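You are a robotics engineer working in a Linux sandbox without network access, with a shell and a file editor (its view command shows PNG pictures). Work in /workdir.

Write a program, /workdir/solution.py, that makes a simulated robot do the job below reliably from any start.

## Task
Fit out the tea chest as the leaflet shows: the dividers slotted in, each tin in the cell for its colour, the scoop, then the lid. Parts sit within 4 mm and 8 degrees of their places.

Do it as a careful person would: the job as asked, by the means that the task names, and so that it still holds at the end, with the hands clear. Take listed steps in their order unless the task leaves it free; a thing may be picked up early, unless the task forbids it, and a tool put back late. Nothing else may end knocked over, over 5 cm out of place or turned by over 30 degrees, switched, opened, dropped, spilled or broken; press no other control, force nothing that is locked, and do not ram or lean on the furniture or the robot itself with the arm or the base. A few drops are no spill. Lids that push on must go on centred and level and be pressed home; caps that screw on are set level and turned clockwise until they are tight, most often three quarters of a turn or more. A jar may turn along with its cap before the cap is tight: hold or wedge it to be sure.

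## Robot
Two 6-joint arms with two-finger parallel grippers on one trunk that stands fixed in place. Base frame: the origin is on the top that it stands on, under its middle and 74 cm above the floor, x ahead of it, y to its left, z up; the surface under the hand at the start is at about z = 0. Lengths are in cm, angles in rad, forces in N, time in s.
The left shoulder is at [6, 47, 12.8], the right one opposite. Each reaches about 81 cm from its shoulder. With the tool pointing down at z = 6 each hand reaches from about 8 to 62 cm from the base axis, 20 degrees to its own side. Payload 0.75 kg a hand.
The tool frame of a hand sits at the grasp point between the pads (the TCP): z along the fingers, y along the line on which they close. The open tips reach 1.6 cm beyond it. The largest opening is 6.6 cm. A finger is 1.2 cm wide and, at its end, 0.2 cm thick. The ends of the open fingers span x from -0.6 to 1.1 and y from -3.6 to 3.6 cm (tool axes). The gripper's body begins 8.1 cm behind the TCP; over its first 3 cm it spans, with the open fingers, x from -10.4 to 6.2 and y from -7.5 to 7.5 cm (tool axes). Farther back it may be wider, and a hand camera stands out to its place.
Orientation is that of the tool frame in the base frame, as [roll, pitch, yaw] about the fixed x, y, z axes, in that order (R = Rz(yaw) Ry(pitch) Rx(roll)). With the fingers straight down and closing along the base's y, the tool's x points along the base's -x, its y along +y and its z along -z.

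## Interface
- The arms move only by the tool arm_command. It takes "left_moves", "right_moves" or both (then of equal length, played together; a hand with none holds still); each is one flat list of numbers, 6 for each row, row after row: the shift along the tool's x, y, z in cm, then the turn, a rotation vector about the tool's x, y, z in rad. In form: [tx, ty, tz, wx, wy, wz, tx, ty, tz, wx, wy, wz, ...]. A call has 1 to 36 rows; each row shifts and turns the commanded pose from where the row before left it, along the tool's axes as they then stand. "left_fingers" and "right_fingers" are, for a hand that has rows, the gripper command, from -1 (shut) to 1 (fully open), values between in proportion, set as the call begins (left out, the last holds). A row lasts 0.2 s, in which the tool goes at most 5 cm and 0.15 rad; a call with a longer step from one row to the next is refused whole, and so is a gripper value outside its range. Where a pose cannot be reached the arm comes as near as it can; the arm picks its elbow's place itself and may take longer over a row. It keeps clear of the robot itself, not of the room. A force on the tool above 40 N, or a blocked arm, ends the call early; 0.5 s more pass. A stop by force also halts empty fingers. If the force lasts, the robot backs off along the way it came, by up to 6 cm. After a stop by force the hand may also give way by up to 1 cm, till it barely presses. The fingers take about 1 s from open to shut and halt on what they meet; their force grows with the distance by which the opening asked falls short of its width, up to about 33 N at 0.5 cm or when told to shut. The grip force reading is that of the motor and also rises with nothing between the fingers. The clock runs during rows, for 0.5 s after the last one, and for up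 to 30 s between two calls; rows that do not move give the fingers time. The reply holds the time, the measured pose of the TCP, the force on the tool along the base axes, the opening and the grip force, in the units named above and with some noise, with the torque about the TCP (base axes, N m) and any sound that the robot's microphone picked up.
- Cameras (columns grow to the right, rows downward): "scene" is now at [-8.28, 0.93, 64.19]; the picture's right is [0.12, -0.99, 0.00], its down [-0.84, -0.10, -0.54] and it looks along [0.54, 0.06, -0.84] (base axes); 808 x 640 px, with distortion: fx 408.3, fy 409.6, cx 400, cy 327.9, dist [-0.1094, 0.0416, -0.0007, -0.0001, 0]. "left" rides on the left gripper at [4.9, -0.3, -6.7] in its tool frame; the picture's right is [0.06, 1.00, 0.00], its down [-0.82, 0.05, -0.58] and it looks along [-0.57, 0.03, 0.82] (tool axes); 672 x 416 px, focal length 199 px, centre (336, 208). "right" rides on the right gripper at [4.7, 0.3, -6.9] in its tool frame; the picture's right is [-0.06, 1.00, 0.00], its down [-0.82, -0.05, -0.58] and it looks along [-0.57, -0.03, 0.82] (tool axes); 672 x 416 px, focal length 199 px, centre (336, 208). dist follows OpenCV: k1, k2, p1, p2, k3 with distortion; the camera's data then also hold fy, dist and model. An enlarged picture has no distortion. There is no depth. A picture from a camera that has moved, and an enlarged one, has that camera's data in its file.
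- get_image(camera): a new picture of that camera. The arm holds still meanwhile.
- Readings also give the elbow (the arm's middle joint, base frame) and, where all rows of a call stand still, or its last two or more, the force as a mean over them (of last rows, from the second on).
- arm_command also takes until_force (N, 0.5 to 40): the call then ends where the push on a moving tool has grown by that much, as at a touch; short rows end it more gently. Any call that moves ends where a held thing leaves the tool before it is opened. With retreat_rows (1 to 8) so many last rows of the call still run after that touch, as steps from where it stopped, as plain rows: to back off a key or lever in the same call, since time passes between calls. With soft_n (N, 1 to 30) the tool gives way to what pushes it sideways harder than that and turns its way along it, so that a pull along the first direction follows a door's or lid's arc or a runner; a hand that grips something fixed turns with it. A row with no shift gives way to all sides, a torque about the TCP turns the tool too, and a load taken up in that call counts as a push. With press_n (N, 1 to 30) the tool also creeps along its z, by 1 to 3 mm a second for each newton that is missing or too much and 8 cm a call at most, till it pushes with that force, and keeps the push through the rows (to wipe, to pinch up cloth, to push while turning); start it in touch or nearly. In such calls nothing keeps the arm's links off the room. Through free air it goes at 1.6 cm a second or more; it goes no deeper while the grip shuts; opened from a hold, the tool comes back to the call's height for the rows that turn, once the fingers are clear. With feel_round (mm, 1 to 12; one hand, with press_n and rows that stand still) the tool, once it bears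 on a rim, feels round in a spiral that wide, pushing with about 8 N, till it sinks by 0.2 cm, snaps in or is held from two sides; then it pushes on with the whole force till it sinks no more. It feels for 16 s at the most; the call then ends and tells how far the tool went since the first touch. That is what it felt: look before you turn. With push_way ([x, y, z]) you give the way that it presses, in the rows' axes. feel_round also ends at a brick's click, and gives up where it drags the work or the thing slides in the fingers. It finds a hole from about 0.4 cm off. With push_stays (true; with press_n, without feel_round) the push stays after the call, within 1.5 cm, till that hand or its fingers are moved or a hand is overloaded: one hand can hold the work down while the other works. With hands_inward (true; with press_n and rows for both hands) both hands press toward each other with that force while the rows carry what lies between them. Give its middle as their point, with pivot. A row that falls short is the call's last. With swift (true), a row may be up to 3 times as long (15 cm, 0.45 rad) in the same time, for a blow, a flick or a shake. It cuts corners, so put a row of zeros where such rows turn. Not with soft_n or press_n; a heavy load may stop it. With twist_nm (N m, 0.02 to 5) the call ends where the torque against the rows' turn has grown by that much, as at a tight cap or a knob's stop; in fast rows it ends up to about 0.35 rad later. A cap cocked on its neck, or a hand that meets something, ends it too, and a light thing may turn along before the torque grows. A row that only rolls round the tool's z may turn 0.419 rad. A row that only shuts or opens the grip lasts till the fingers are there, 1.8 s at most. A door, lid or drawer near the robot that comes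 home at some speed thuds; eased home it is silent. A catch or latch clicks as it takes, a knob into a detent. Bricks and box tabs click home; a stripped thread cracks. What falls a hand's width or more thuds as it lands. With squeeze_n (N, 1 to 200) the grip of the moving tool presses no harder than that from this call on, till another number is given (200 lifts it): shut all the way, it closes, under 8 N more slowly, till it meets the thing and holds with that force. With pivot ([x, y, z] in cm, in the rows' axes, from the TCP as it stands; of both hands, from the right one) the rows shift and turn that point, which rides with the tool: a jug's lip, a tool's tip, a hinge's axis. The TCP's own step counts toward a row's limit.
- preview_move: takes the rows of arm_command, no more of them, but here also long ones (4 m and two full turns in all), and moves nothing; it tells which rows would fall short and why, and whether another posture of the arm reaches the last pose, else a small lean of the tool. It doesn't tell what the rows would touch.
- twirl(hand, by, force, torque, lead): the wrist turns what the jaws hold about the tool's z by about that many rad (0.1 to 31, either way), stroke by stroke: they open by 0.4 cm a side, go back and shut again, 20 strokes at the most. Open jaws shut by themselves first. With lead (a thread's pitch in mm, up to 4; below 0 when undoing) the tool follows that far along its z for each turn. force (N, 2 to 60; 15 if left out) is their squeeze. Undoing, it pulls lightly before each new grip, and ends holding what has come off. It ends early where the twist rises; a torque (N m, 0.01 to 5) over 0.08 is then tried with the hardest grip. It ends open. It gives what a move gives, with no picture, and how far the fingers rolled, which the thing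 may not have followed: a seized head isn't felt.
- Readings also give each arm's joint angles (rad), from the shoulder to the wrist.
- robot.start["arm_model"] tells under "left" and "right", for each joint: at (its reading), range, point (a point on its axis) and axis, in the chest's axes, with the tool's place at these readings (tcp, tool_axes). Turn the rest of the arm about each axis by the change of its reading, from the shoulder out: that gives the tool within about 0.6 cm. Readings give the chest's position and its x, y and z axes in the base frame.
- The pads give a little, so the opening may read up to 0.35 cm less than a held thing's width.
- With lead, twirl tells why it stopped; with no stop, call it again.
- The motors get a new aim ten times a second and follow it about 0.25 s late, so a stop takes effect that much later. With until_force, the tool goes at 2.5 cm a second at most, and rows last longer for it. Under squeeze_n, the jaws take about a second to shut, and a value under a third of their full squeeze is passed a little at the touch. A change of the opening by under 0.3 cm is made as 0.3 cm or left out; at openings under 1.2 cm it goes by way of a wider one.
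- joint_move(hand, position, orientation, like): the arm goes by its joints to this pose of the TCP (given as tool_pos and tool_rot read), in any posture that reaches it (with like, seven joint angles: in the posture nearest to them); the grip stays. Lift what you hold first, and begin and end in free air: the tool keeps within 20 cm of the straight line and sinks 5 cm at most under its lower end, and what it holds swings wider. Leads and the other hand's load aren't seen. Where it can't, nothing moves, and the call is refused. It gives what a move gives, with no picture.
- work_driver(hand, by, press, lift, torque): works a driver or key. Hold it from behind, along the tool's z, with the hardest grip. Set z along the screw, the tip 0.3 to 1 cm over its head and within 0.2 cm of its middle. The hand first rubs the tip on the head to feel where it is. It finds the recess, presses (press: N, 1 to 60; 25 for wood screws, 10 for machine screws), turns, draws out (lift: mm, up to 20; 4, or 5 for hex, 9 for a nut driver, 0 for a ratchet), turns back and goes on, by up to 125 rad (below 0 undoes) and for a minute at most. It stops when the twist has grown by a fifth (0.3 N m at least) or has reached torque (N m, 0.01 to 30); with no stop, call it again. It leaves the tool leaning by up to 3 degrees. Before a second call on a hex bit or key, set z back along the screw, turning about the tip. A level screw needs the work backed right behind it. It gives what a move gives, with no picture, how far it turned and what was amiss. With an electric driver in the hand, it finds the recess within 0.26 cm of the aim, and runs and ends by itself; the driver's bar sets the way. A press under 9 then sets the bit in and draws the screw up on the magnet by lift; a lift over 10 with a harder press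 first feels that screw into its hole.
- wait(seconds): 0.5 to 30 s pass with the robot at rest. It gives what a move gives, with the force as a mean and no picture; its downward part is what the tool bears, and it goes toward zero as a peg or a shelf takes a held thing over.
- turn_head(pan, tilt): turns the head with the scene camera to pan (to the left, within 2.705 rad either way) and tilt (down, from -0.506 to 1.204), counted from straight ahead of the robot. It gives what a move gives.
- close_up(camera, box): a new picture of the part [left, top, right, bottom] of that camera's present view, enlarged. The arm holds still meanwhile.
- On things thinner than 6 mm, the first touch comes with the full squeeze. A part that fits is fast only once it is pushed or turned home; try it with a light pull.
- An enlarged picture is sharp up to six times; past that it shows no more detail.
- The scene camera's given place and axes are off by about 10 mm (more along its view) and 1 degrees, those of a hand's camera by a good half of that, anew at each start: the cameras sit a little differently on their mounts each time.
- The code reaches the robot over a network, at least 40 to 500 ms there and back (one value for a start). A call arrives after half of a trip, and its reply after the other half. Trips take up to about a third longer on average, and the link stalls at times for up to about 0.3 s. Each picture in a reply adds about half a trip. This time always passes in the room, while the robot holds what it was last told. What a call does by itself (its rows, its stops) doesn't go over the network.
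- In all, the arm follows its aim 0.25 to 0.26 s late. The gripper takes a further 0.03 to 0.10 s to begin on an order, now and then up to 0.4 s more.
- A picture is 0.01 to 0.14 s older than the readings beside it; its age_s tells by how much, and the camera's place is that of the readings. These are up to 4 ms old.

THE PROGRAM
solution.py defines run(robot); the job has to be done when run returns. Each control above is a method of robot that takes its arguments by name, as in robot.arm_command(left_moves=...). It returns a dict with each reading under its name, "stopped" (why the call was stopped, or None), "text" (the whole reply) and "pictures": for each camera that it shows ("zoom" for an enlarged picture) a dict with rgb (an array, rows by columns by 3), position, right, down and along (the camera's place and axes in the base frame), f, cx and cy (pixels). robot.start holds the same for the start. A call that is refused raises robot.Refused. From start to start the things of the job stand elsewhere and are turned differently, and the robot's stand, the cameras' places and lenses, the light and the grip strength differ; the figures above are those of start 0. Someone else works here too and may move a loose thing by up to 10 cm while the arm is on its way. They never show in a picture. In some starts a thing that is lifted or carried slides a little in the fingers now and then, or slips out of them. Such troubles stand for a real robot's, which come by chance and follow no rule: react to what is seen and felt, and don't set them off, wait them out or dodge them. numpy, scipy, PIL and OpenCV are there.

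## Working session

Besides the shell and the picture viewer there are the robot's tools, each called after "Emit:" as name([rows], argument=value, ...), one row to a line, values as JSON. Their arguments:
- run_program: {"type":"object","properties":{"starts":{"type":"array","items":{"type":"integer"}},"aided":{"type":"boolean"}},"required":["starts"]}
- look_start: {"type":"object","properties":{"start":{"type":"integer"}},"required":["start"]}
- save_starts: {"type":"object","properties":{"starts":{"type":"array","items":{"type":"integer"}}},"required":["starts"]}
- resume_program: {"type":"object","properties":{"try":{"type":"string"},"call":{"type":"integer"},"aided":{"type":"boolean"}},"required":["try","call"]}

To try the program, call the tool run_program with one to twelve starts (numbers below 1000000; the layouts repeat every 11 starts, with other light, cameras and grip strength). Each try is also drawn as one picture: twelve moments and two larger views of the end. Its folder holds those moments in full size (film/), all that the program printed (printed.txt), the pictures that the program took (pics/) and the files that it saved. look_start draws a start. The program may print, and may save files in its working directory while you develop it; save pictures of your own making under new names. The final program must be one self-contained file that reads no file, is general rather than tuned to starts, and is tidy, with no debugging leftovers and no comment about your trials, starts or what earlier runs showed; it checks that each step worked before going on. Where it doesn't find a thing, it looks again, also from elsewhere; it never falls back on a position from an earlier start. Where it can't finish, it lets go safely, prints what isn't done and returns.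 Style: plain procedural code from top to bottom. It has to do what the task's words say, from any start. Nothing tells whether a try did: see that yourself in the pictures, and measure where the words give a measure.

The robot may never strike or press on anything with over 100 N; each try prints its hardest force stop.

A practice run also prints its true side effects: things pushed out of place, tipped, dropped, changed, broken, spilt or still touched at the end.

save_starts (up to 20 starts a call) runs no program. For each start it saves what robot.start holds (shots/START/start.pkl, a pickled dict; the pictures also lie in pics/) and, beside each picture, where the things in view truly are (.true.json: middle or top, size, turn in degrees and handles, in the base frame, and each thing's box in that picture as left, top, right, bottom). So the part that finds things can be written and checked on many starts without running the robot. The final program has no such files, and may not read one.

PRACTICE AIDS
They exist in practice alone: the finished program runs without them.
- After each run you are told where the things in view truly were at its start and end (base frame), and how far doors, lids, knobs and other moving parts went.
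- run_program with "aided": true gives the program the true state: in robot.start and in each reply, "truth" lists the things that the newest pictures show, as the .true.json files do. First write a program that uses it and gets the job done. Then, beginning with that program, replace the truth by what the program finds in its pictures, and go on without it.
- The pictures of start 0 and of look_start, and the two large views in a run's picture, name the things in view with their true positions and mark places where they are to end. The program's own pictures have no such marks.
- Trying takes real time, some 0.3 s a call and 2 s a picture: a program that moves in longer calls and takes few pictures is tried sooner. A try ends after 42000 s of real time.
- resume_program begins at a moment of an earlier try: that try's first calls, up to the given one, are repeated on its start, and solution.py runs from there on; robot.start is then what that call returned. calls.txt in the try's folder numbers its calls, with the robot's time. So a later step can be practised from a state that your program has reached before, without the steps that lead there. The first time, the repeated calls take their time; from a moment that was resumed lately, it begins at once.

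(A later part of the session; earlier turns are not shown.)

```bash
cd /workdir && wc -l src/*.py && cat src/1_base.py src/2_vision.py
```

```text
  185 src/1_base.py
  225 src/2_vision.py
   92 src/3_search.py
  259 src/4_arm.py
  216 src/5_survey.py
   96 src/6_plan.py
  163 src/7_handle.py
   30 src/9_run.py
   21 src/dbg.py
 1287 total
"""Fits out the tea chest: dividers, tins, scoop and lid.

The scene camera finds the parts. Each arm is calibrated against the chest, and every grasp and
insertion is steered by fitting the edges of simple solid models to the pictures.
Lengths are in cm, angles in rad, and poses are 4 x 4 matrices in the base frame.
"""
from types import SimpleNamespace

import cv2
import numpy as np
from scipy.optimize import least_squares
from scipy.spatial.transform import Rotation
#DBGHEAD


class Trouble(Exception):
    """A step did not work out."""


# ---------------------------------------------------------------- geometry

def rot(turn):
    return cv2.Rodrigues(np.array(turn, float))[0]


def turn_of(matrix):
    return cv2.Rodrigues(np.ascontiguousarray(matrix[:3, :3]))[0].ravel()


def frame(axes, origin):
    pose = np.eye(4)
    pose[:3, :3], pose[:3, 3] = axes, origin
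    return pose


def at(x=0.0, y=0.0, z=0.0, yaw=0.0):
    return frame(rot([0, 0, yaw]), [x, y, z])


def inv(pose):
    return frame(pose[:3, :3].T, -pose[:3, :3].T @ pose[:3, 3])


def apply(pose, points):
    return np.asarray(points, float) @ pose[:3, :3].T + pose[:3, 3]


def twist(change):
    """The pose for a shift (first three numbers) and a turn (last three)."""
    return frame(rot(change[3:]), change[:3])


def change_of(pose):
    return np.r_[pose[:3, 3], turn_of(pose)]


def norm(vectors):
    return np.linalg.norm(vectors, axis=-1)


def unit(vectors):
    return vectors / np.maximum(norm(vectors)[..., None], 1e-9)


def grid(*axes):
    return np.stack(np.meshgrid(*axes, indexing="ij"), -1).reshape(-1, len(axes)).astype(float)


def downward(x, y, z, yaw=0.0, lean=0.0):
    """A tool pose with the fingers down, leaning away from the camera's side by lean."""
    return frame(rot([0, 0, yaw]) @ rot([0, np.pi - lean, 0]), [x, y, z])


# ---------------------------------------------------------------- the parts

# Colours are brightness, red less green and blue less green, as logarithms, against the table's.
COLOURS = {
    "table": (0, 0, 0), "wood": (0.1, 0.25, -0.48), "brown": (-0.6, 0.42, -0.27),
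    "black": (-0.9, 0, 0), "green": (-0.3, -0.45, -0.43), "red": (-0.44, 0.92, -0.09),
    "yellow": (0.06, 0.16, -1.07), "blue": (-0.17, -0.32, 0.42), "white": (0.5, 0, 0),
    "purple": (-0.15, 0.3, 0.46), "orange": (-0.1, 0.6, -0.68),
}
# Places in the chest, as on the leaflet: x to its back, y to its left, z up from its underside.
FLOOR, RIM = 0.8, 4.8
GROOVES = (7.8, 2.6, -2.6, -7.8)
CELLS = {
    "yellow": (2.6, -5.2), "red": (2.6, 0), "green": (2.6, 5.2), "black": (2.6, 10.42),
    "orange": (-2.6, -5.2), "purple": (-2.6, 0), "white": (-2.6, 5.2), "blue": (-2.6, 10.42),
}
LONG_SEAT, SCOOP_SEAT = 2.2, -10.42
STAND_SLOTS = (6.6, 2.2, -2.2, -6.6)


def box(x, y, z):
    return "box", np.sort([x, y, z]).T.astype(float)


def cylinder(x, y, radius, z):
    return "cylinder", box((x - radius, x + radius), (y - radius, y + radius), z)[1]


def chest_solids():
    solids = [box((-6.1, 6.1), (-13.9, 13.9), (0, 0.7)), box((-5.42, 5.42), (-13.22, 13.22), (0, FLOOR)),
              box((-5.02, 5.02), (-13.22, -12.82), (FLOOR, RIM))]
    for side in (1, -1):
        solids += [box((-6, 6), (side * 13.22, side * 13.8), (0.7, RIM)),
                   box((side * 5.42, side * 6), (-13.22, 13.22), (0.7, RIM))]
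        solids += [cylinder(side * 5.0, end * 12.78, 0.35, (RIM, 5.75)) for end in (1, -1)]
        for half, z in ((0.25, (FLOOR, RIM - 0.2)), (0.375, (RIM - 0.2, RIM))):
            spans = zip([13.22] + [y - half for y in GROOVES], [y + half for y in GROOVES] + [-13.22])
            solids += [box((side * 5.02, side * 5.42), span, z) for span in spans]
            solids.append(box((side * half, side * 5.02), (12.82, 13.22), z))
    return solids


def solids_of(kind):
    """Each part's origin is under its middle; a divider's or the scoop's length is along x."""
    if kind == "chest":
        return chest_solids()
    if kind == "stand":
        rails = [box((-3.5, 3.5), (y + side * 0.25, y + side * 0.85), (1.2, 2.4))
                 for y in STAND_SLOTS for side in (1, -1)]
        return [box((-4, 4), (-8.5, 8.5), (0, 1.2))] + rails
    if kind == "rest":
        rails = [box((-6, 6), (side * 0.25, side * 0.85), (1.2, 2.4)) for side in (1, -1)]
        return [box((-7, 7), (-2.5, 2.5), (0, 1.2))] + rails
    if kind == "short":
        ears = [box((side * 0.25, side * 5.35), (-0.2, 0.2), (1.7, 3.4)) for side in (1, -1)]
        return [box((-5.35, 5.35), (-0.2, 0.2), (0, 1.7))] + ears
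    if kind == "long":
        notches = [y - LONG_SEAT for y in GROOVES]
        spans = zip([10.95] + [x - 0.24 for x in notches], [x + 0.24 for x in notches] + [-10.95])
        return [box((-10.95, 10.95), (-0.2, 0.2), (1.75, 3.4))] + [box(x, (-0.2, 0.2), (0, 1.75)) for x in spans]
    if kind == "tin":
        return [cylinder(0, 0, 2.2, (0, 4.7)), cylinder(0, 0, 2.24, (4.7, 6.15))]
    if kind == "scoop":
        return [cylinder(2.65, 0, 1.7, (0, 2.0)), box((-4.35, 1.1), (-0.65, 0.65), (0, 1.6))]
    walls = [box((side * 5.4, side * 6), (-13.8, 13.8), (0, 2.85)) for side in (1, -1)]
    ends = [box((-5.4, 5.4), (side * 13.2, side * 13.8), (0, 2.85)) for side in (1, -1)]
    knob = [cylinder(0, 0, 0.6, (2.85, 3.7)), cylinder(0, 0, 1.18, (3.7, 5.2))]
    return walls + ends + [box((-5.4, 5.4), (-1, 1), (2.45, 2.85))] + knob


def new_part(name, kind, colour="wood", solids=None):
    """base is what the part stands in, if anything, and seat its pose there."""
    solids = solids or solids_of(kind)
    corners = np.vstack([bounds for _, bounds in solids])
    return SimpleNamespace(name=name, kind=kind, colour=colour, solids=solids, pose=None, base=None, seat=None,
                           bounds=np.array([corners.min(0), corners.max(0)]))


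def posed(part, pose):
    return SimpleNamespace(**{**vars(part), "pose": pose})


def distance(part, points):
    """Signed distance of each point from the part's surface."""
    local = apply(inv(part.pose), points)
    nearest = np.full(len(local), 1e3)
    for shape, (low, high) in part.solids:
        offset, half = np.abs(local - (low + high) / 2), (high - low) / 2
        if shape == "cylinder":
            offset, half = np.c_[norm(offset[:, :2]), offset[:, 2]], half[1:]
        beyond = offset - half
        nearest = np.minimum(nearest, norm(np.maximum(beyond, 0)) + np.minimum(beyond.max(1), 0))
    return nearest


def corners_of(part, pose):
    return apply(pose, grid(*part.bounds.T))


def finger_points(gap, side, heights):
    """Corners of a wedge-shaped finger's cross-sections at these heights over its tip (tool frame)."""
    return np.array([[front * (0.475 + 0.29 * d), side * (gap / 2 + out), 1.6 - d]
                     for d in heights for front in (1, -1) for out in (0.061 * d, 0.15 + 0.254 * d)])


def finger_hulls(gap):
    """Convex pieces that together cover both fingers (tool frame)."""
    hulls = []
    for side in (1, -1):
        knuckle = grid((-2.4, 2.6), side * (gap / 2 + np.array([0.5, 3.4])), (-4.9, -8.5))
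        hulls += [finger_points(gap, side, (0, 6.5)), np.vstack([finger_points(gap, side, (4.2,)), knuckle])]
    return hulls
# ---------------------------------------------------------------- pictures and edge fitting

def new_picture(shot):
    """blind marks what the robot itself hides."""
    axes = Rotation.from_matrix(np.array([shot["right"], shot["down"], shot["along"]]).T).as_matrix()
    logs = np.log(cv2.GaussianBlur(shot["rgb"].astype(np.float32), (0, 0), 0.7) + 10)
    tones = np.dstack([logs.mean(2), logs[..., 0] - logs[..., 1], logs[..., 2] - logs[..., 1]])
    return SimpleNamespace(pose=frame(axes, shot["position"]), focal=shot["f"], tones=tones,
                           rgb=shot["rgb"],  #DBG
                           centre=np.array([shot["cx"], shot["cy"]]) - 0.5, size=np.array(logs.shape[1::-1]),
                           blind=np.zeros(logs.shape[:2], np.uint8))


def project(picture, points):
    local = apply(inv(picture.pose), points)
    return local[..., :2] / np.maximum(local[..., 2:], 0.05) * picture.focal + picture.centre


def rays_of(picture, pixels):
    return unit(np.c_[(pixels - picture.centre) / picture.focal, np.ones(len(pixels))] @ picture.pose[:3, :3].T)


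def sample(image, pixels, outside=None):
    border = dict(borderMode=cv2.BORDER_REPLICATE) if outside is None else dict(borderValue=outside)
    return cv2.remap(image, np.clip(pixels, -9, 9000).astype(np.float32), None, cv2.INTER_LINEAR, **border)


def paint(picture, mask, points, margin):
    """Marks in mask the picture of the points' convex hull, widened by margin pixels."""
    depth = apply(inv(picture.pose), points)[:, 2] - 0.3
    cuts = [points[i] + (points[j] - points[i]) * depth[i] / (depth[i] - depth[j])
            for i in np.flatnonzero(depth > 0) for j in np.flatnonzero(depth <= 0)]
    if (depth > 0).any():
        pixels = project(picture, np.vstack([points[depth > 0], *cuts]))
        hull = cv2.convexHull(np.rint(pixels).astype(np.int32))
        cv2.fillConvexPoly(mask, hull, 1)
        cv2.polylines(mask, [hull], True, 1, 2 * int(margin) + 1)


def cast(parts, eye, rays):
    """For each ray: depth, surface normal and index of the part it meets first (-1: the table)."""
    depth = np.where(rays[:, 2] < -1e-6, -eye[2] / np.minimum(rays[:, 2], -1e-6), 1e3)
    normal, owner = np.tile([0.0, 0, 1], (len(rays), 1)), np.full(len(rays), -1)
    for index, part in enumerate(parts):
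        origin, ways = apply(inv(part.pose), eye), rays @ part.pose[:3, :3]
        ways[np.abs(ways) < 1e-9] = 1e-9
        spans = (part.bounds[:, None] - origin) / ways
        passing = np.flatnonzero(spans.min(0).max(1) < spans.max(0).min(1))
        ways = ways[passing]
        for shape, bounds in part.solids if len(passing) else ():
            spans = (bounds[:, None] - origin) / ways
            near, far = spans.min(0), spans.max(0)
            if shape == "cylinder":
                offset, radius = origin[:2] - bounds.mean(0)[:2], (bounds[1, 0] - bounds[0, 0]) / 2
                a, b = (ways[:, :2] ** 2).sum(1), ways[:, :2] @ offset
                square = b * b - a * (offset @ offset - radius ** 2)
                root = np.sqrt(np.maximum(square, 0))
                near[:, 0], far[:, 0] = np.where(square > 0, (-b - root) / a, 1e6), (root - b) / a
                near[:, 1], far[:, 1] = -1e6, 1e6
            entry = near.max(1)
            hit = np.flatnonzero((entry < far.min(1)) & (entry > 0) & (entry < depth[passing]))
            face = near[hit].argmax(1)
            normals = -np.eye(3)[face] * np.sign(ways[hit])
            if shape == "cylinder":
                normals[face == 0, :2] = unit(offset + ways[hit, :2] * entry[hit, None])[face == 0]
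            depth[passing[hit]], owner[passing[hit]] = entry[hit], index
            normal[passing[hit]] = normals @ part.pose[:3, :3].T
    return depth, normal, owner


def outline(part, eye, spacing):
    """Points and directions along all the part's edges, spacing rad apart as seen from eye."""
    eye = apply(inv(part.pose), eye)
    points, ways, lines = [], [], []
    for shape, (low, high) in part.solids:
        if shape == "box":
            for axis in np.flatnonzero(high - low > 0.3):
                starts = grid(*[(low[i],) if i == axis else (low[i], high[i]) for i in range(3)])
                lines += [(start, np.eye(3)[axis] * (high - low)) for start in starts]
            continue
        middle, radius = (low + high) / 2, (high[0] - low[0]) / 2
        count = max(8, int(2 * np.pi * radius / (spacing * norm(middle - eye))))
        angles = np.arange(count) * 2 * np.pi / count
        for z in (low[2], high[2]):
            points.append([*middle[:2], z] + radius * np.c_[np.cos(angles), np.sin(angles), 0 * angles])
            ways.append(np.c_[-np.sin(angles), np.cos(angles), 0 * angles])
        away = (eye - middle)[:2]
        for side in (1, -1) if norm(away) > radius else ():
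            angle = np.arctan2(away[1], away[0]) + side * np.arccos(radius / norm(away))
            foot = [*middle[:2], low[2]] + radius * np.array([np.cos(angle), np.sin(angle), 0])
            lines.append((foot, np.eye(3)[2] * (high - low)))
    for start, span in lines:
        count = max(1, int(norm(span) / (spacing * max(norm(start + span / 2 - eye), 5))))
        points.append(start + np.outer((np.arange(count) + 0.5) / count, span))
        ways.append(np.tile(unit(span), (count, 1)))
    return apply(part.pose, np.vstack(points)), np.vstack(ways) @ part.pose[:3, :3].T


def visible_edges(picture, moving, still):
    """Where the picture should show edges of the moving parts, and with what step in colour."""
    eye, parts = picture.pose[:3, 3], moving + still
    apparent = norm(np.ptp(moving[0].bounds, axis=0)) / norm(moving[0].pose[:3, 3] - eye)
    spacing = np.clip(apparent / 30, 2 / picture.focal, 6 / picture.focal)
    points, ways = map(np.vstack, zip(*[outline(part, eye, spacing) for part in moving]))
    pixels = project(picture, points)
    keep = (apply(inv(picture.pose), points)[:, 2] > 1.5) & ((pixels > 3) & (pixels < picture.size - 4)).all(1)
    keep[keep] = picture.blind[pixels[keep, 1].astype(int), pixels[keep, 0].astype(int)] == 0
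    points, ways, pixels = points[keep], ways[keep], pixels[keep]
    along = unit(project(picture, points + 0.01 * ways) - pixels)
    across = np.c_[-along[:, 1], along[:, 0]]
    rays = rays_of(picture, np.vstack([pixels + step * across for step in (0.05, -0.05, 1.5, -1.5)]))
    depth, normal, owner = (np.stack(np.split(values, 4)) for values in cast(parts, eye, rays))
    keep = np.abs(depth[:2].min(0) - norm(points - eye)) < 0.06
    keep &= ((normal[0] * normal[1]).sum(1) < 0.8) | (owner[0] != owner[1]) | (np.abs(depth[0] - depth[1]) > 1)
    keep &= ((owner[:2] == owner[2:]) & ((normal[:2] * normal[2:]).sum(2) > 0.5)).all(0)
    colours = np.array([COLOURS[part.colour] for part in parts] + [COLOURS["table"]])
    step = colours[owner[0]] - colours[owner[1]]
    step[:, 0] += 0.4 * (normal[0, :, 2] - normal[1, :, 2])
    return SimpleNamespace(picture=picture, points=points[keep], pixels=pixels[keep], along=along[keep],
                           across=across[keep], step=step[keep])


def responses(edges, reach):
    """How much the picture looks like each edge, up to reach pixels to either side of it."""
    pixels = edges.pixels[:, None] + edges.across[:, None] * np.arange(-reach - 1, reach + 2)[:, None]
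    tones = sum(sample(edges.picture.tones, pixels + shift * edges.along[:, None]) for shift in (-2, 0, 2)) / 3
    slope, hue = tones[:, 2:] - tones[:, :-2], edges.step[:, None, 1:]
    colour = np.maximum((slope[..., 1:] * unit(hue)).sum(2), 0) / np.maximum(norm(hue), 0.2)
    light = np.abs(slope[..., 0]) * np.where(slope[..., 0] * edges.step[:, :1] < 0, 0.4, 1)
    strength = np.where(norm(hue) > 0.25, 2.5 * colour + 0.3 * light, 3 * light)
    return strength / (strength + 0.35) * (sample(edges.picture.blind, pixels[:, 1:-1], 1) == 0)


def search_shifts(slopes, response, spread, start, rng):
    """Random search, coarse to fine, for the change of pose that lays most edges on responses."""
    chosen = rng.permutation(len(slopes))[:300]
    slopes, response = slopes[chosen], response[chosen].astype(np.float32)
    reach, size = response.shape[1] // 2, len(start)
    cloud = np.vstack([np.zeros(size), rng.normal(size=(1500, size)) * spread])
    for blur in np.geomspace(max(reach / 8, 1), 0.8, 6):
        soft = cv2.GaussianBlur(cv2.dilate(response, np.ones((1, 2 * int(blur / 2) + 1))), (0, 1), blur)
        soft -= soft.mean(1, keepdims=True)
        soft[:, [0, -1]] = 0
        shifts = np.clip(np.rint(cloud @ slopes.T).astype(int) + reach, 0, 2 * reach)
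        score = soft[np.arange(len(soft)), shifts].mean(1) / (soft.max(1).mean() + 1e-6)
        best = cloud[np.argsort(0.004 * ((cloud + start) ** 2).sum(1) - score)[:40]]
        stiffness = slopes.T @ slopes / len(slopes) * size / (1.2 * blur) ** 2 + np.eye(size) * 4 / spread ** 2
        jitter = rng.normal(size=(800, size)) @ np.linalg.cholesky(np.linalg.inv(stiffness)).T
        cloud = np.vstack([best, best[(rng.random(800) ** 2 * 40).astype(int)] + jitter])
    return best[0]


def refine_shifts(slopes, response, start):
    """Least squares to the nearest peaks; gives the change and which edges found a peak."""
    left, middle, right = response[:, :-2], response[:, 1:-1], response[:, 2:]
    peaks = middle * ((middle >= left) & (middle > right) & (middle > 0.2))
    places = np.arange(middle.shape[1]) - middle.shape[1] // 2
    places = places + 0.5 * (left - right) / np.minimum(left - 2 * middle + right, -1e-6)
    change, rows = np.zeros(len(start)), np.arange(len(slopes))
    for width in (2.2, 1.5, 1.1, 1.1):
        misses = places - (slopes @ change)[:, None]
        weights = peaks * np.exp(-0.5 * (misses / width) ** 2)
        nearest = weights.argmax(1)
        weight, miss = weights[rows, nearest], misses[rows, nearest]
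        stiffness = slopes.T @ (slopes * weight[:, None]) / 4 + np.eye(len(start))
        change += np.linalg.solve(stiffness, slopes.T @ (weight * miss) / 4 - start - change)
    return change, (weight > 0.15) & (np.abs(miss) < 1.2)


def fit(pictures, moving, still, about, doubt, spreads=(1, 0.3, 0.1)):
    """Moves some parts together till their edges match the pictures.

    doubt holds the likely shifts and turns in the axes of the pose about. Gives the motion (base
    frame) and the share of the expected edges that were found.
    """
    basis = np.diag(doubt)[:, np.flatnonzero(doubt)]
    state, rng, found = np.zeros(basis.shape[1]), np.random.default_rng(0), []
    for spread in (*spreads, 0, 0, 0):
        motion = about @ twist(basis @ state) @ inv(about)
        moved = [posed(part, motion @ part.pose) for part in moving]
        views = [visible_edges(picture, moved, still) for picture in pictures]
        views = [edges for edges in views if len(edges.points)]
        if sum(len(edges.points) for edges in views) < 10:
            return np.eye(4), 0.0
        nudges = [about @ twist(basis @ (state + 1e-3 * one)) @ inv(motion @ about) for one in np.eye(len(state))]
        slopes = np.vstack([np.stack([((project(e.picture, apply(nudge, e.points)) - e.pixels) * e.across).sum(1)
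                                      for nudge in nudges], 1) for e in views]) * 1e3
        reach = int(np.clip(2.5 * spread * np.median(norm(slopes)), 4, 70))
        response = np.vstack([responses(edges, reach) for edges in views])
        if spread:
            state += search_shifts(slopes, response, spread, state, rng)
        else:
            change, found = refine_shifts(slopes, response, state)
            state += change
    dbg_fit(moving, views, found, basis @ state)  #DBG
    return about @ twist(basis @ state) @ inv(about), found.mean()


def fit_fingers(pictures, gap, guess):
    """The camera's pose in the fingers' own frame, from their dark outline in a mean picture."""
    image = np.mean([picture.tones[..., 0] for picture in pictures], 0).astype(np.float32)
    view = SimpleNamespace(**vars(pictures[0]))
    lines = []
    for side in (1, -1):
        tip, low, high = (finger_points(gap, side, (height,)) for height in (0, 3, 4))
        lines += [(tip[1], low[1]), (tip[2], tip[0]), (high[2], tip[2])]
    shares = np.linspace(0.1, 0.9, 12)[:, None]
    signs = np.repeat([1, -1], 3 * len(shares))[:, None]
    ends = np.array([start + shares * (end - start) + 0.01 * k * (end - start) for k in (0, 1) for start, end in lines])
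    doubt = np.array([0.8, 0.8, 0.8, 0.012, 0.012, 0.012])

    def contrast(state, soft, width):
        view.pose = guess @ twist(state * doubt)
        pixels, ahead = project(view, ends).reshape(2, -1, 2)
        outward = signs * unit(ahead - pixels) @ [[0, -1], [1, 0]]
        light, dark = sample(soft, np.stack([pixels + width * outward, pixels - width * outward]))
        return np.minimum(light - dark, 1).mean() - 0.002 * state @ state

    rng = np.random.default_rng(0)
    cloud = rng.normal(size=(1500, 6))
    for width in (8, 6, 4, 3, 2, 1.5, 1, 1, 1, 1):
        soft = cv2.GaussianBlur(image, (0, 0), width * 0.8)
        best = cloud[np.argsort([-contrast(state, soft, width) for state in cloud])[:25]]
        cloud = np.vstack([best, rng.multivariate_normal(best[:8].mean(0), 1.5 * np.cov(best.T), 500)])
    return guess @ twist(best[0] * doubt), contrast(best[0], image, 2.5)
```

```bash
cd /workdir && cat src/3_search.py src/4_arm.py
```

```text
# ---------------------------------------------------------------- finding things on the table

CELL = 0.4
TABLE_X, TABLE_Y = np.arange(-6, 72, CELL), np.arange(-56, 70, CELL)


def from_above(picture, image, height, outside=0):
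    """The image as a map of the level plane at this height."""
    pixels = project(picture, grid(TABLE_X, TABLE_Y, (height,)))
    return sample(image, pixels.reshape(len(TABLE_X), len(TABLE_Y), 2), outside)


def table_tone(picture):
    seen = from_above(picture, 1 - picture.blind, 0) > 0
    return np.median(from_above(picture, picture.tones, 0)[seen], axis=0)


def likeness(tones, colour):
    """How well each pixel's tones, taken against the table's, suit a colour (0 to 1)."""
    light, hue = COLOURS[colour][0], np.array(COLOURS[colour][1:])
    if norm(hue) == 0:
        return (np.clip(tones[..., 0] / light, 0, 1.3) * np.exp(-(norm(tones[..., 1:]) / 0.22) ** 4)).astype(np.float32)
    strength = tones[..., 1:] @ unit(hue) / norm(hue)
    angle = np.arctan2(tones[..., 1:] @ [hue[1], -hue[0]], tones[..., 1:] @ hue)
    miss = (angle / 0.3) ** 4 + (np.log(np.maximum(strength, 1e-3)) / 0.7) ** 4 + ((tones[..., 0] - light) / 1.1) ** 4
    return np.exp(-miss).astype(np.float32)


def find_leaflet(picture, tones):
    """The leaflet: a white board that leans back behind the work. None if there is none."""
    leaflet = new_part("leaflet", "leaflet", "white", [box((0, 0.3), (-21.2, 21.2), (0, 30))])
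    lean, places = rot([0, 0.49, 0]), grid(np.arange(42, 68), np.arange(-35, 36), (0,))
    inside = grid((0,), np.linspace(-20, 20, 15), np.linspace(1.5, 28.5, 10))
    outside = np.vstack([grid((0,), (-23.5, 23.5), np.linspace(1, 29, 10)), grid((0,), np.linspace(-20, 20, 10), (-2, 33))])
    white = np.clip(tones[..., 0] - norm(tones[..., 1:]), 0, 0.5).astype(np.float32)
    score = [sample(white, project(picture, places[:, None] + points @ lean.T)).mean(1) for points in (inside, outside)]
    pose = frame(lean, places[np.argmax(score[0] - score[1])])
    motion, quality = fit([picture], [posed(leaflet, pose)], [], pose, np.array([1, 1, 1, 0.02, 0.03, 0.06]))
    dbg('leaflet', dbg_pose(motion @ pose), quality, np.max(score[0] - score[1]))  #DBG
    return posed(leaflet, motion @ pose) if quality > 0.4 or np.max(score[0] - score[1]) > 0.1 else None


def candidates(picture, match, hidden, parts, count):
    """The likeliest shifts and turns about the vertical of a group of parts that stands at the origin."""
    corners = np.vstack([corners_of(part, part.pose) for part in parts])
    top, span = corners[:, 2].max(), norm(corners[:, :2]).max() + 3
    steps = np.arange(-int(span / CELL), int(span / CELL) + 1) * CELL
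    levels = []
    upright_tin = parts[0].kind == "tin" and top > 6
    for height in (1.5, 5.8) if upright_tin else (1.4,) if parts[0].kind == "lid" else (min(0.6, top / 2), top / 2):
        gaps = np.min([distance(part, grid(steps, steps, (height,))) for part in parts], 0)
        inside = (gaps < 0.1).reshape(len(steps), len(steps))
        away = cv2.distanceTransform((~inside).astype(np.uint8), cv2.DIST_L2, 3) * CELL
        ring = (away > 1) & (away < 2.8)
        seen = from_above(picture, (1 - hidden).astype(np.float32), height)
        levels.append((inside / inside.sum(), ring / ring.sum(), from_above(picture, match, height) * seen, seen))
    yaws = np.arange(0, 2 * np.pi, 7 if upright_tin else np.pi / 30)
    scores = np.zeros((len(yaws), len(TABLE_X), len(TABLE_Y)), np.float32)
    for score, yaw in zip(scores, yaws):
        turn = cv2.getRotationMatrix2D((len(steps) // 2,) * 2, np.degrees(yaw), 1)
        for inside, ring, value, seen in levels:
            kernel = cv2.warpAffine(inside - ring, turn, inside.shape)
            score += cv2.filter2D(value, -1, kernel, borderType=cv2.BORDER_CONSTANT) / len(levels)
    best, found = scores.max(0), []
    best[(TABLE_X < 1) | (TABLE_X > 66)] = -1
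    for _ in range(count):
        i, j = np.unravel_index(best.argmax(), best.shape)
        if best[i, j] > 0.12:
            found.append(at(TABLE_X[i], TABLE_Y[j], 0, yaws[scores[:, i, j].argmax()]))
        cv2.circle(best, (int(j), int(i)), int(4 / CELL), -1, -1)
    return found


def coverage(picture, match, parts, others):
    """How much better the parts' pixels match their colour than those around, and the share in view."""
    corners = project(picture, np.vstack([corners_of(part, part.pose) for part in parts]))
    margin = 0.5 * picture.focal / norm(parts[0].pose[:3, 3] - picture.pose[:3, 3])
    pixels = grid(*np.linspace(corners.min(0) - margin, corners.max(0) + margin, 40).T)
    eye, rays = picture.pose[:3, 3], rays_of(picture, pixels)
    inside, owner = cast(parts, eye, rays)[2] >= 0, cast(parts + others, eye, rays)[2]
    seen = (owner < len(parts)) & (sample(picture.blind, pixels[None], 1)[0] == 0)
    values = sample(match, pixels[None])[0]
    within, around = (values[seen & side].mean() if (seen & side).any() else 0.0 for side in (inside, ~inside))
    return within - around, (seen & inside).sum() / max(inside.sum(), 1)


def notch_contrast(picture, pose, end):
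    """How strongly one end of the long divider shows a notch."""
    side = np.sign(apply(inv(pose), picture.pose[:3, 3])[1])
    points = grid(end * np.linspace(8.6, 10.5, 20), (0.2 * side,), (0.5, 0.8, 1.1))
    tones = sample(picture.tones, project(picture, apply(pose, points)).reshape(20, 3, 2)).mean(1)
    return np.sort(norm(tones - np.median(tones, axis=0)))[-3]
# ---------------------------------------------------------------- the arms

JOINTS = [0, 1, 3, 4, 5, 6]
FRICTION = np.array([0.004, 0.009, 0.007, 0.002, 0.003, 0.006])  # how far each joint trails its command
BACK_OFF = np.array([0.018, 0.035, 0.03, 0.02, 0.02, 0.025])  # enough to reverse each joint for certain
OPEN = 6.6
WALL_Y = -60.0  # the wall beside the right arm
SAFE_LEVEL = 8.8  # above everything that stands on the table


def new_arm(robot, name):
    """offset, fix and eye come from calibration; drift is the last correction seen against the chest."""
    model, origin = robot.start["arm_model"][name], np.array(robot.start["chest position"])
    tool = frame(Rotation.from_matrix(np.array(model["tool_axes"]).T).as_matrix(), model["tcp"] + origin)
    arm = SimpleNamespace(robot=robot, name=name, tool=tool, home=np.array(model["at"])[JOINTS],
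                          axes=unit(np.array(model["axis"])[JOINTS]), points=np.array(model["point"])[JOINTS] + origin,
                          limits=np.array(model["range"])[JOINTS].T, offset=np.zeros(6), fix=at(0.26, 0, -0.2),
                          drift=np.eye(4), sag=np.zeros(6), way=np.zeros(6), held=None, grip=None, parked=False)
    arm.q = arm.home
    note(arm, robot.start)
    arm.mount = inv(arm.read) @ new_picture(robot.start["pictures"][name]).pose
    arm.eye = inv(arm.fix) @ arm.mount
    note(arm, robot.joint_move(hand=name, position=robot.start[name + "_tool_pos"],
                               orientation=robot.start[name + "_tool_rot"]), arm.read)
    return arm


def chain(arm, q):
    """The tool's pose, and each joint's axis and place, at these joint angles."""
    moved, axes, points = np.eye(4), [], []
    for axis, point, angle in zip(arm.axes, arm.points, q - arm.home):
        axes.append(moved[:3, :3] @ axis)
        points.append(moved[:3, :3] @ point + moved[:3, 3])
        turn = rot(axis * angle)
        moved = moved @ frame(turn, point - turn @ point)
    return moved @ arm.tool, np.array(axes), np.array(points)


def solve(arm, pose, q=None):
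    """Joint angles for a pose of the tool, from q or from an elbow-up posture; None if there are none."""
    wrist = apply(pose @ inv(arm.tool), arm.points[4]) - arm.points[1]
    if norm(wrist) > norm(arm.points[2] - arm.points[1]) + norm(arm.points[4] - arm.points[2]):
        return None
    if q is None:
        q = np.array([np.arctan2(wrist[1], wrist[0]), 0.1, 1.4, 0, 1.6, 0])
        between = chain(arm, q)[0][:3, :3].T @ pose[:3, :3]
        q[5] = np.arctan2(between[1, 0] - between[0, 1], between[0, 0] + between[1, 1])
    for _ in range(40):
        now, axes, points = chain(arm, q)
        error = np.r_[pose[:3, 3] - now[:3, 3], 20 * turn_of(pose[:3, :3] @ now[:3, :3].T)]
        if norm(error) < 2e-3:
            return q
        slopes = np.hstack([np.cross(axes, now[:3, 3] - points), 20 * axes])
        step = np.linalg.solve(slopes @ slopes.T + 0.01 * np.eye(6), slopes @ error)
        q = q + step * min(1, 0.4 / np.abs(step).max())
    return None


def hand_pose(arm, q=None):
    """Where the fingers truly are at these readings."""
    return arm.drift @ chain(arm, (arm.q if q is None else q) + arm.offset)[0] @ arm.fix


def joints_for(arm, pose, near=None, bend=0.2):
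    """The readings that put the fingers at a pose with the elbow bent at least so far, or None."""
    q = solve(arm, inv(arm.drift) @ pose @ inv(arm.fix), near)
    if q is None:
        return None
    q = q - arm.offset
    within = (q > arm.limits[0] + 0.06).all() and (q < arm.limits[1] - 0.06).all()
    return q if within and q[2] > bend and q[4] > 0.3 else None


def need_joints(arm, pose, near=None):
    q = joints_for(arm, pose, near)
    if q is None:
        raise Trouble("the %s hand cannot reach %s" % (arm.name, pose[:3, 3].round(1)))
    return q


def note(arm, reply, command=None):
    """Takes in a reply's readings. A stop leaves the command at the measured pose."""
    turn = Rotation.from_euler("xyz", reply[arm.name + "_tool_rot"]).as_matrix()
    arm.read, arm.gap = frame(turn, reply[arm.name + "_tool_pos"]), reply[arm.name + "_finger_gap"]
    q = solve(arm, arm.read, np.array(reply[arm.name + "_joint angles"])[JOINTS])
    arm.q = np.array(reply[arm.name + "_joint angles"])[JOINTS] if q is None else q
    arm.command = arm.read if command is None or reply["stopped"] else command
    DBG.t = reply["time_s"]; arm.reply = reply  #DBG


def send(arm, poses, opening=None):
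    """Commands the tool through these poses, one row each unless a step is too long."""
    steps, last = [], arm.command
    for pose in poses:
        change = change_of(inv(last) @ pose)
        count = int(max(norm(change[:3]) / 4.5, norm(change[3:]) / 0.14)) + 1
        steps += [last @ twist(change * (i + 1) / count) for i in range(count)]
        last = pose
    for first in range(0, len(steps), 36):
        part = steps[first:first + 36]
        rows = np.ravel([change_of(inv(a) @ b) for a, b in zip([arm.command] + part, part)])
        order = {arm.name + "_moves": rows.round(7).tolist()}
        if opening is not None and first == 0:
            order[arm.name + "_fingers"] = float(np.clip(2 * opening / OPEN - 1, -1, 1))
        reply = arm.robot.arm_command(**order)
        note(arm, reply, part[-1])
        if reply["stopped"]:
            raise Trouble(reply["stopped"])


def set_fingers(arm, opening):
    send(arm, [arm.command], opening)


def follow(arm, path, opening=None):
    """Runs through joint angles, commanding each joint beyond them by its sag and friction."""
    poses, last = [], arm.q
    for q in [*path, path[-1]]:
        arm.way = np.where(np.abs(q - last) > 3e-4, np.sign(q - last), arm.way)
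        poses.append(chain(arm, q + arm.sag + FRICTION * arm.way)[0])
        last = q
    arm.parked = False
    send(arm, poses, opening)


def ramp(start, end, count):
    return list(np.linspace(start, end, count + 1)[1:])


def eased(arm, start, end):
    poses = [chain(arm, q)[0] for q in np.linspace(start, end, 5)]
    changes = np.array([change_of(inv(a) @ b) for a, b in zip(poses, poses[1:])])
    count = int(max(norm(changes[:, :3]).sum() / 2.6, norm(changes[:, 3:]).sum() / 0.09)) + 2
    return [start + (end - start) * (1 - np.cos(np.pi * (i + 1) / count)) / 2 for i in range(count)]


def slide(arm, goal, step=0.5):
    """Moves the fingers along a straight line."""
    start, path = hand_pose(arm), [arm.q]
    change = change_of(inv(start) @ goal)
    count = int(max(norm(change[:3]) / step, norm(change[3:]) / 0.05)) + 1
    for i in range(count):
        path.append(need_joints(arm, start @ twist(change * (i + 1) / count), path[-1]))
    follow(arm, path[1:])


def settle(arm, goal, run=0.0):
    """Comes down on a pose with every joint turning one known way, and learns by how much it missed.

    The last run cm of the way are straight down.
    """
    q = need_joints(arm, goal, arm.q)
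    straight = [need_joints(arm, at(z=z) @ goal, q) for z in np.linspace(run, 0, int(run / 0.6) + 1 + (run > 0))]
    rise = 5 * (straight[0] - need_joints(arm, at(z=run - 0.5) @ goal, q))
    rise /= max(1, np.abs(rise).max() / 0.1)
    back = straight[0] + np.where(rise < -0.004, -1, 1) * np.maximum(np.abs(rise), BACK_OFF)
    out = ramp(arm.q, straight[0], 2) if run and hand_pose(arm)[2, 3] < goal[2, 3] + run - 0.5 else [arm.q]
    follow(arm, out[1:] + ramp(out[-1], back, 3) + [back] + ramp(back, straight[0], 4) + straight[1:])
    arm.sag += np.clip(q - arm.q, -0.03, 0.03)


def arm_hulls(arm):
    """Convex pieces that together cover the arm (base frame)."""
    hand, points = hand_pose(arm), chain(arm, arm.q + arm.offset)[2]
    cube = grid(*[(-1, 1)] * 3)
    ball = np.vstack([cube * 0.68, np.eye(3), -np.eye(3)])
    pieces = [grid((-3.5, 3.5), (-8, 8), (-8, -12)), grid((-11, 0), (-4, 4), (-8, -18)),
              grid((0, 6.4), (-2, 2), (-5.3, -11))]
    links = [np.vstack([points[1] + 6 * ball, points[2] + 9 * ball]),
             np.vstack([points[2] + 6 * ball, points[4] + 4.5 * ball]),
             np.vstack([points[4] + 5.5 * ball, apply(hand, [0, 0, -12]) + 4.5 * ball]),
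             np.vstack([points[1] * [1, 1, 0] + 12 * ball * [1, 1, 0.1], points[1] + 6 * ball])]
    return [apply(hand, piece) for piece in finger_hulls(arm.gap) + pieces] + links


def hand_points(gap):
    """Points on the fingers, and on the rest of the hand (tool frame)."""
    heights = (-0.15, 0.6, 1.4, 2.3, 3.3, 4.4, 5.5, 6.3)
    fingers = np.vstack([finger_points(gap, side, heights) for side in (1, -1)])
    fingers = np.vstack([fingers, np.unique(fingers * [0, 1, 1], axis=0)])
    body = np.vstack([grid((-2.4, 2.4), (-gap / 2 - 3, gap / 2 + 3), (-5.5,)), grid((3.3, 6.3), (-1.5, 1.5), (-5.5,)),
                      grid((-3.5, 3.5), (-7.5, -3, 3, 7.5), (-8.1, -12)), grid((-10.4, -7), (-3.5, 3.5), (-8.1, -13, -18))])
    return fingers, body


def room_around(world, points, ignore=()):
    """The least distance from the points to the table, the wall and everything that stands there."""
    least = min(points[:, 2].min(), points[:, 1].min() - WALL_Y)
    for part in world.fixtures + world.parts:
        if part.pose is not None and not any(part is other for other in ignore):
            local = apply(inv(part.pose), points)
            near = norm(local - np.clip(local, *part.bounds)) < least
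            if near.any():
                least = min(least, distance(part, points[near]).min())
    return least


def room_for(world, arm, q, gap, ignore=()):
    """The room that the fingers have, and the room that the rest of the arm has."""
    hand, (_, axes, points) = hand_pose(arm, q), chain(arm, q + arm.offset)
    corner = points[1] + rot(-0.2 * axes[1]) @ (points[2] - points[1])
    fingers, body = (room_around(world, apply(hand, some), ignore) for some in hand_points(gap))
    forearm = room_around(world, np.linspace(points[2], points[4], 7), ignore) - 4.5
    return fingers, min(body, forearm, corner[1] - 6.5 - WALL_Y)


def carried_points(arm):
    """Points on the fingertips and on what they hold (tool frame)."""
    points = hand_points(arm.gap)[0][:4]
    if arm.held is not None:
        spread = [np.linspace(low, high, int((high - low) / 3) + 2) for low, high in arm.held.bounds.T]
        points = np.vstack([points, apply(arm.grip, grid(*spread))])
    return points


def raised(arm, q, level):
    """Joint angles above q at which all that the hand carries is over level; drawn in if need be."""
    pose = hand_pose(arm, q)
    rise = max(level - apply(pose, carried_points(arm))[:, 2].min(), 0)
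    inward = unit((arm.points[1] - pose[:3, 3]) * [1, 1, 0])
    for pull in (0, 0.5, 1, 2, 3, 5, 8):
        above = joints_for(arm, at(*inward[:2] * pull, rise) @ pose, q, 0.3)
        if above is not None:
            return above
    return q


def travel(world, arm, goal, opening=None):
    """Goes up, across and down to a pose."""
    arm.drift = np.eye(4)
    end, carried, routes = need_joints(arm, goal), carried_points(arm), []
    for level, swing in [(SAFE_LEVEL + extra, swing) for swing in (0, 1) for extra in (0, 2, 5, 9)]:
        stops = [raised(arm, arm.q, level), raised(arm, end, level)]
        if swing:
            middle = np.mean(stops, 0)
            stops.insert(1, np.array([middle[0], 0.0, 1.55, 0, 1.6, middle[5]]))
        room = 9.0
        for q in np.vstack([np.linspace(a, b, 11)[1:-1] for a, b in zip(stops, stops[1:])]):
            points = apply(hand_pose(arm, q), carried)
            room = min(room, *room_for(world, arm, q, OPEN, [arm.held]), room_around(world, points, [arm.held]),
                       points[:, 2].min() - SAFE_LEVEL + 2)
        routes.append((room, stops))
        if room > 1.2:
            break
    room, stops = max(routes, key=lambda route: route[0])
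    if room < 1.2: dbg('   route room', room)  #DBG
    if room < 0:
        raise Trouble("the %s hand has no free way to %s" % (arm.name, goal[:3, 3].round(1)))
    stops = [arm.q, *stops, end]
    legs = [eased(arm, a, b) for a, b in zip(stops, stops[1:]) if np.abs(b - a).max() > 2e-3]
    follow(arm, sum(legs, []) or [end], opening)


def park(world, arms):
    """Brings arms to their own sides, out of each other's way and the scene camera's."""
    for arm in arms:
        if not arm.parked:
            travel(world, arm, downward(31, 50 if arm.name == "left" else -45, 29))
            arm.parked = True
```

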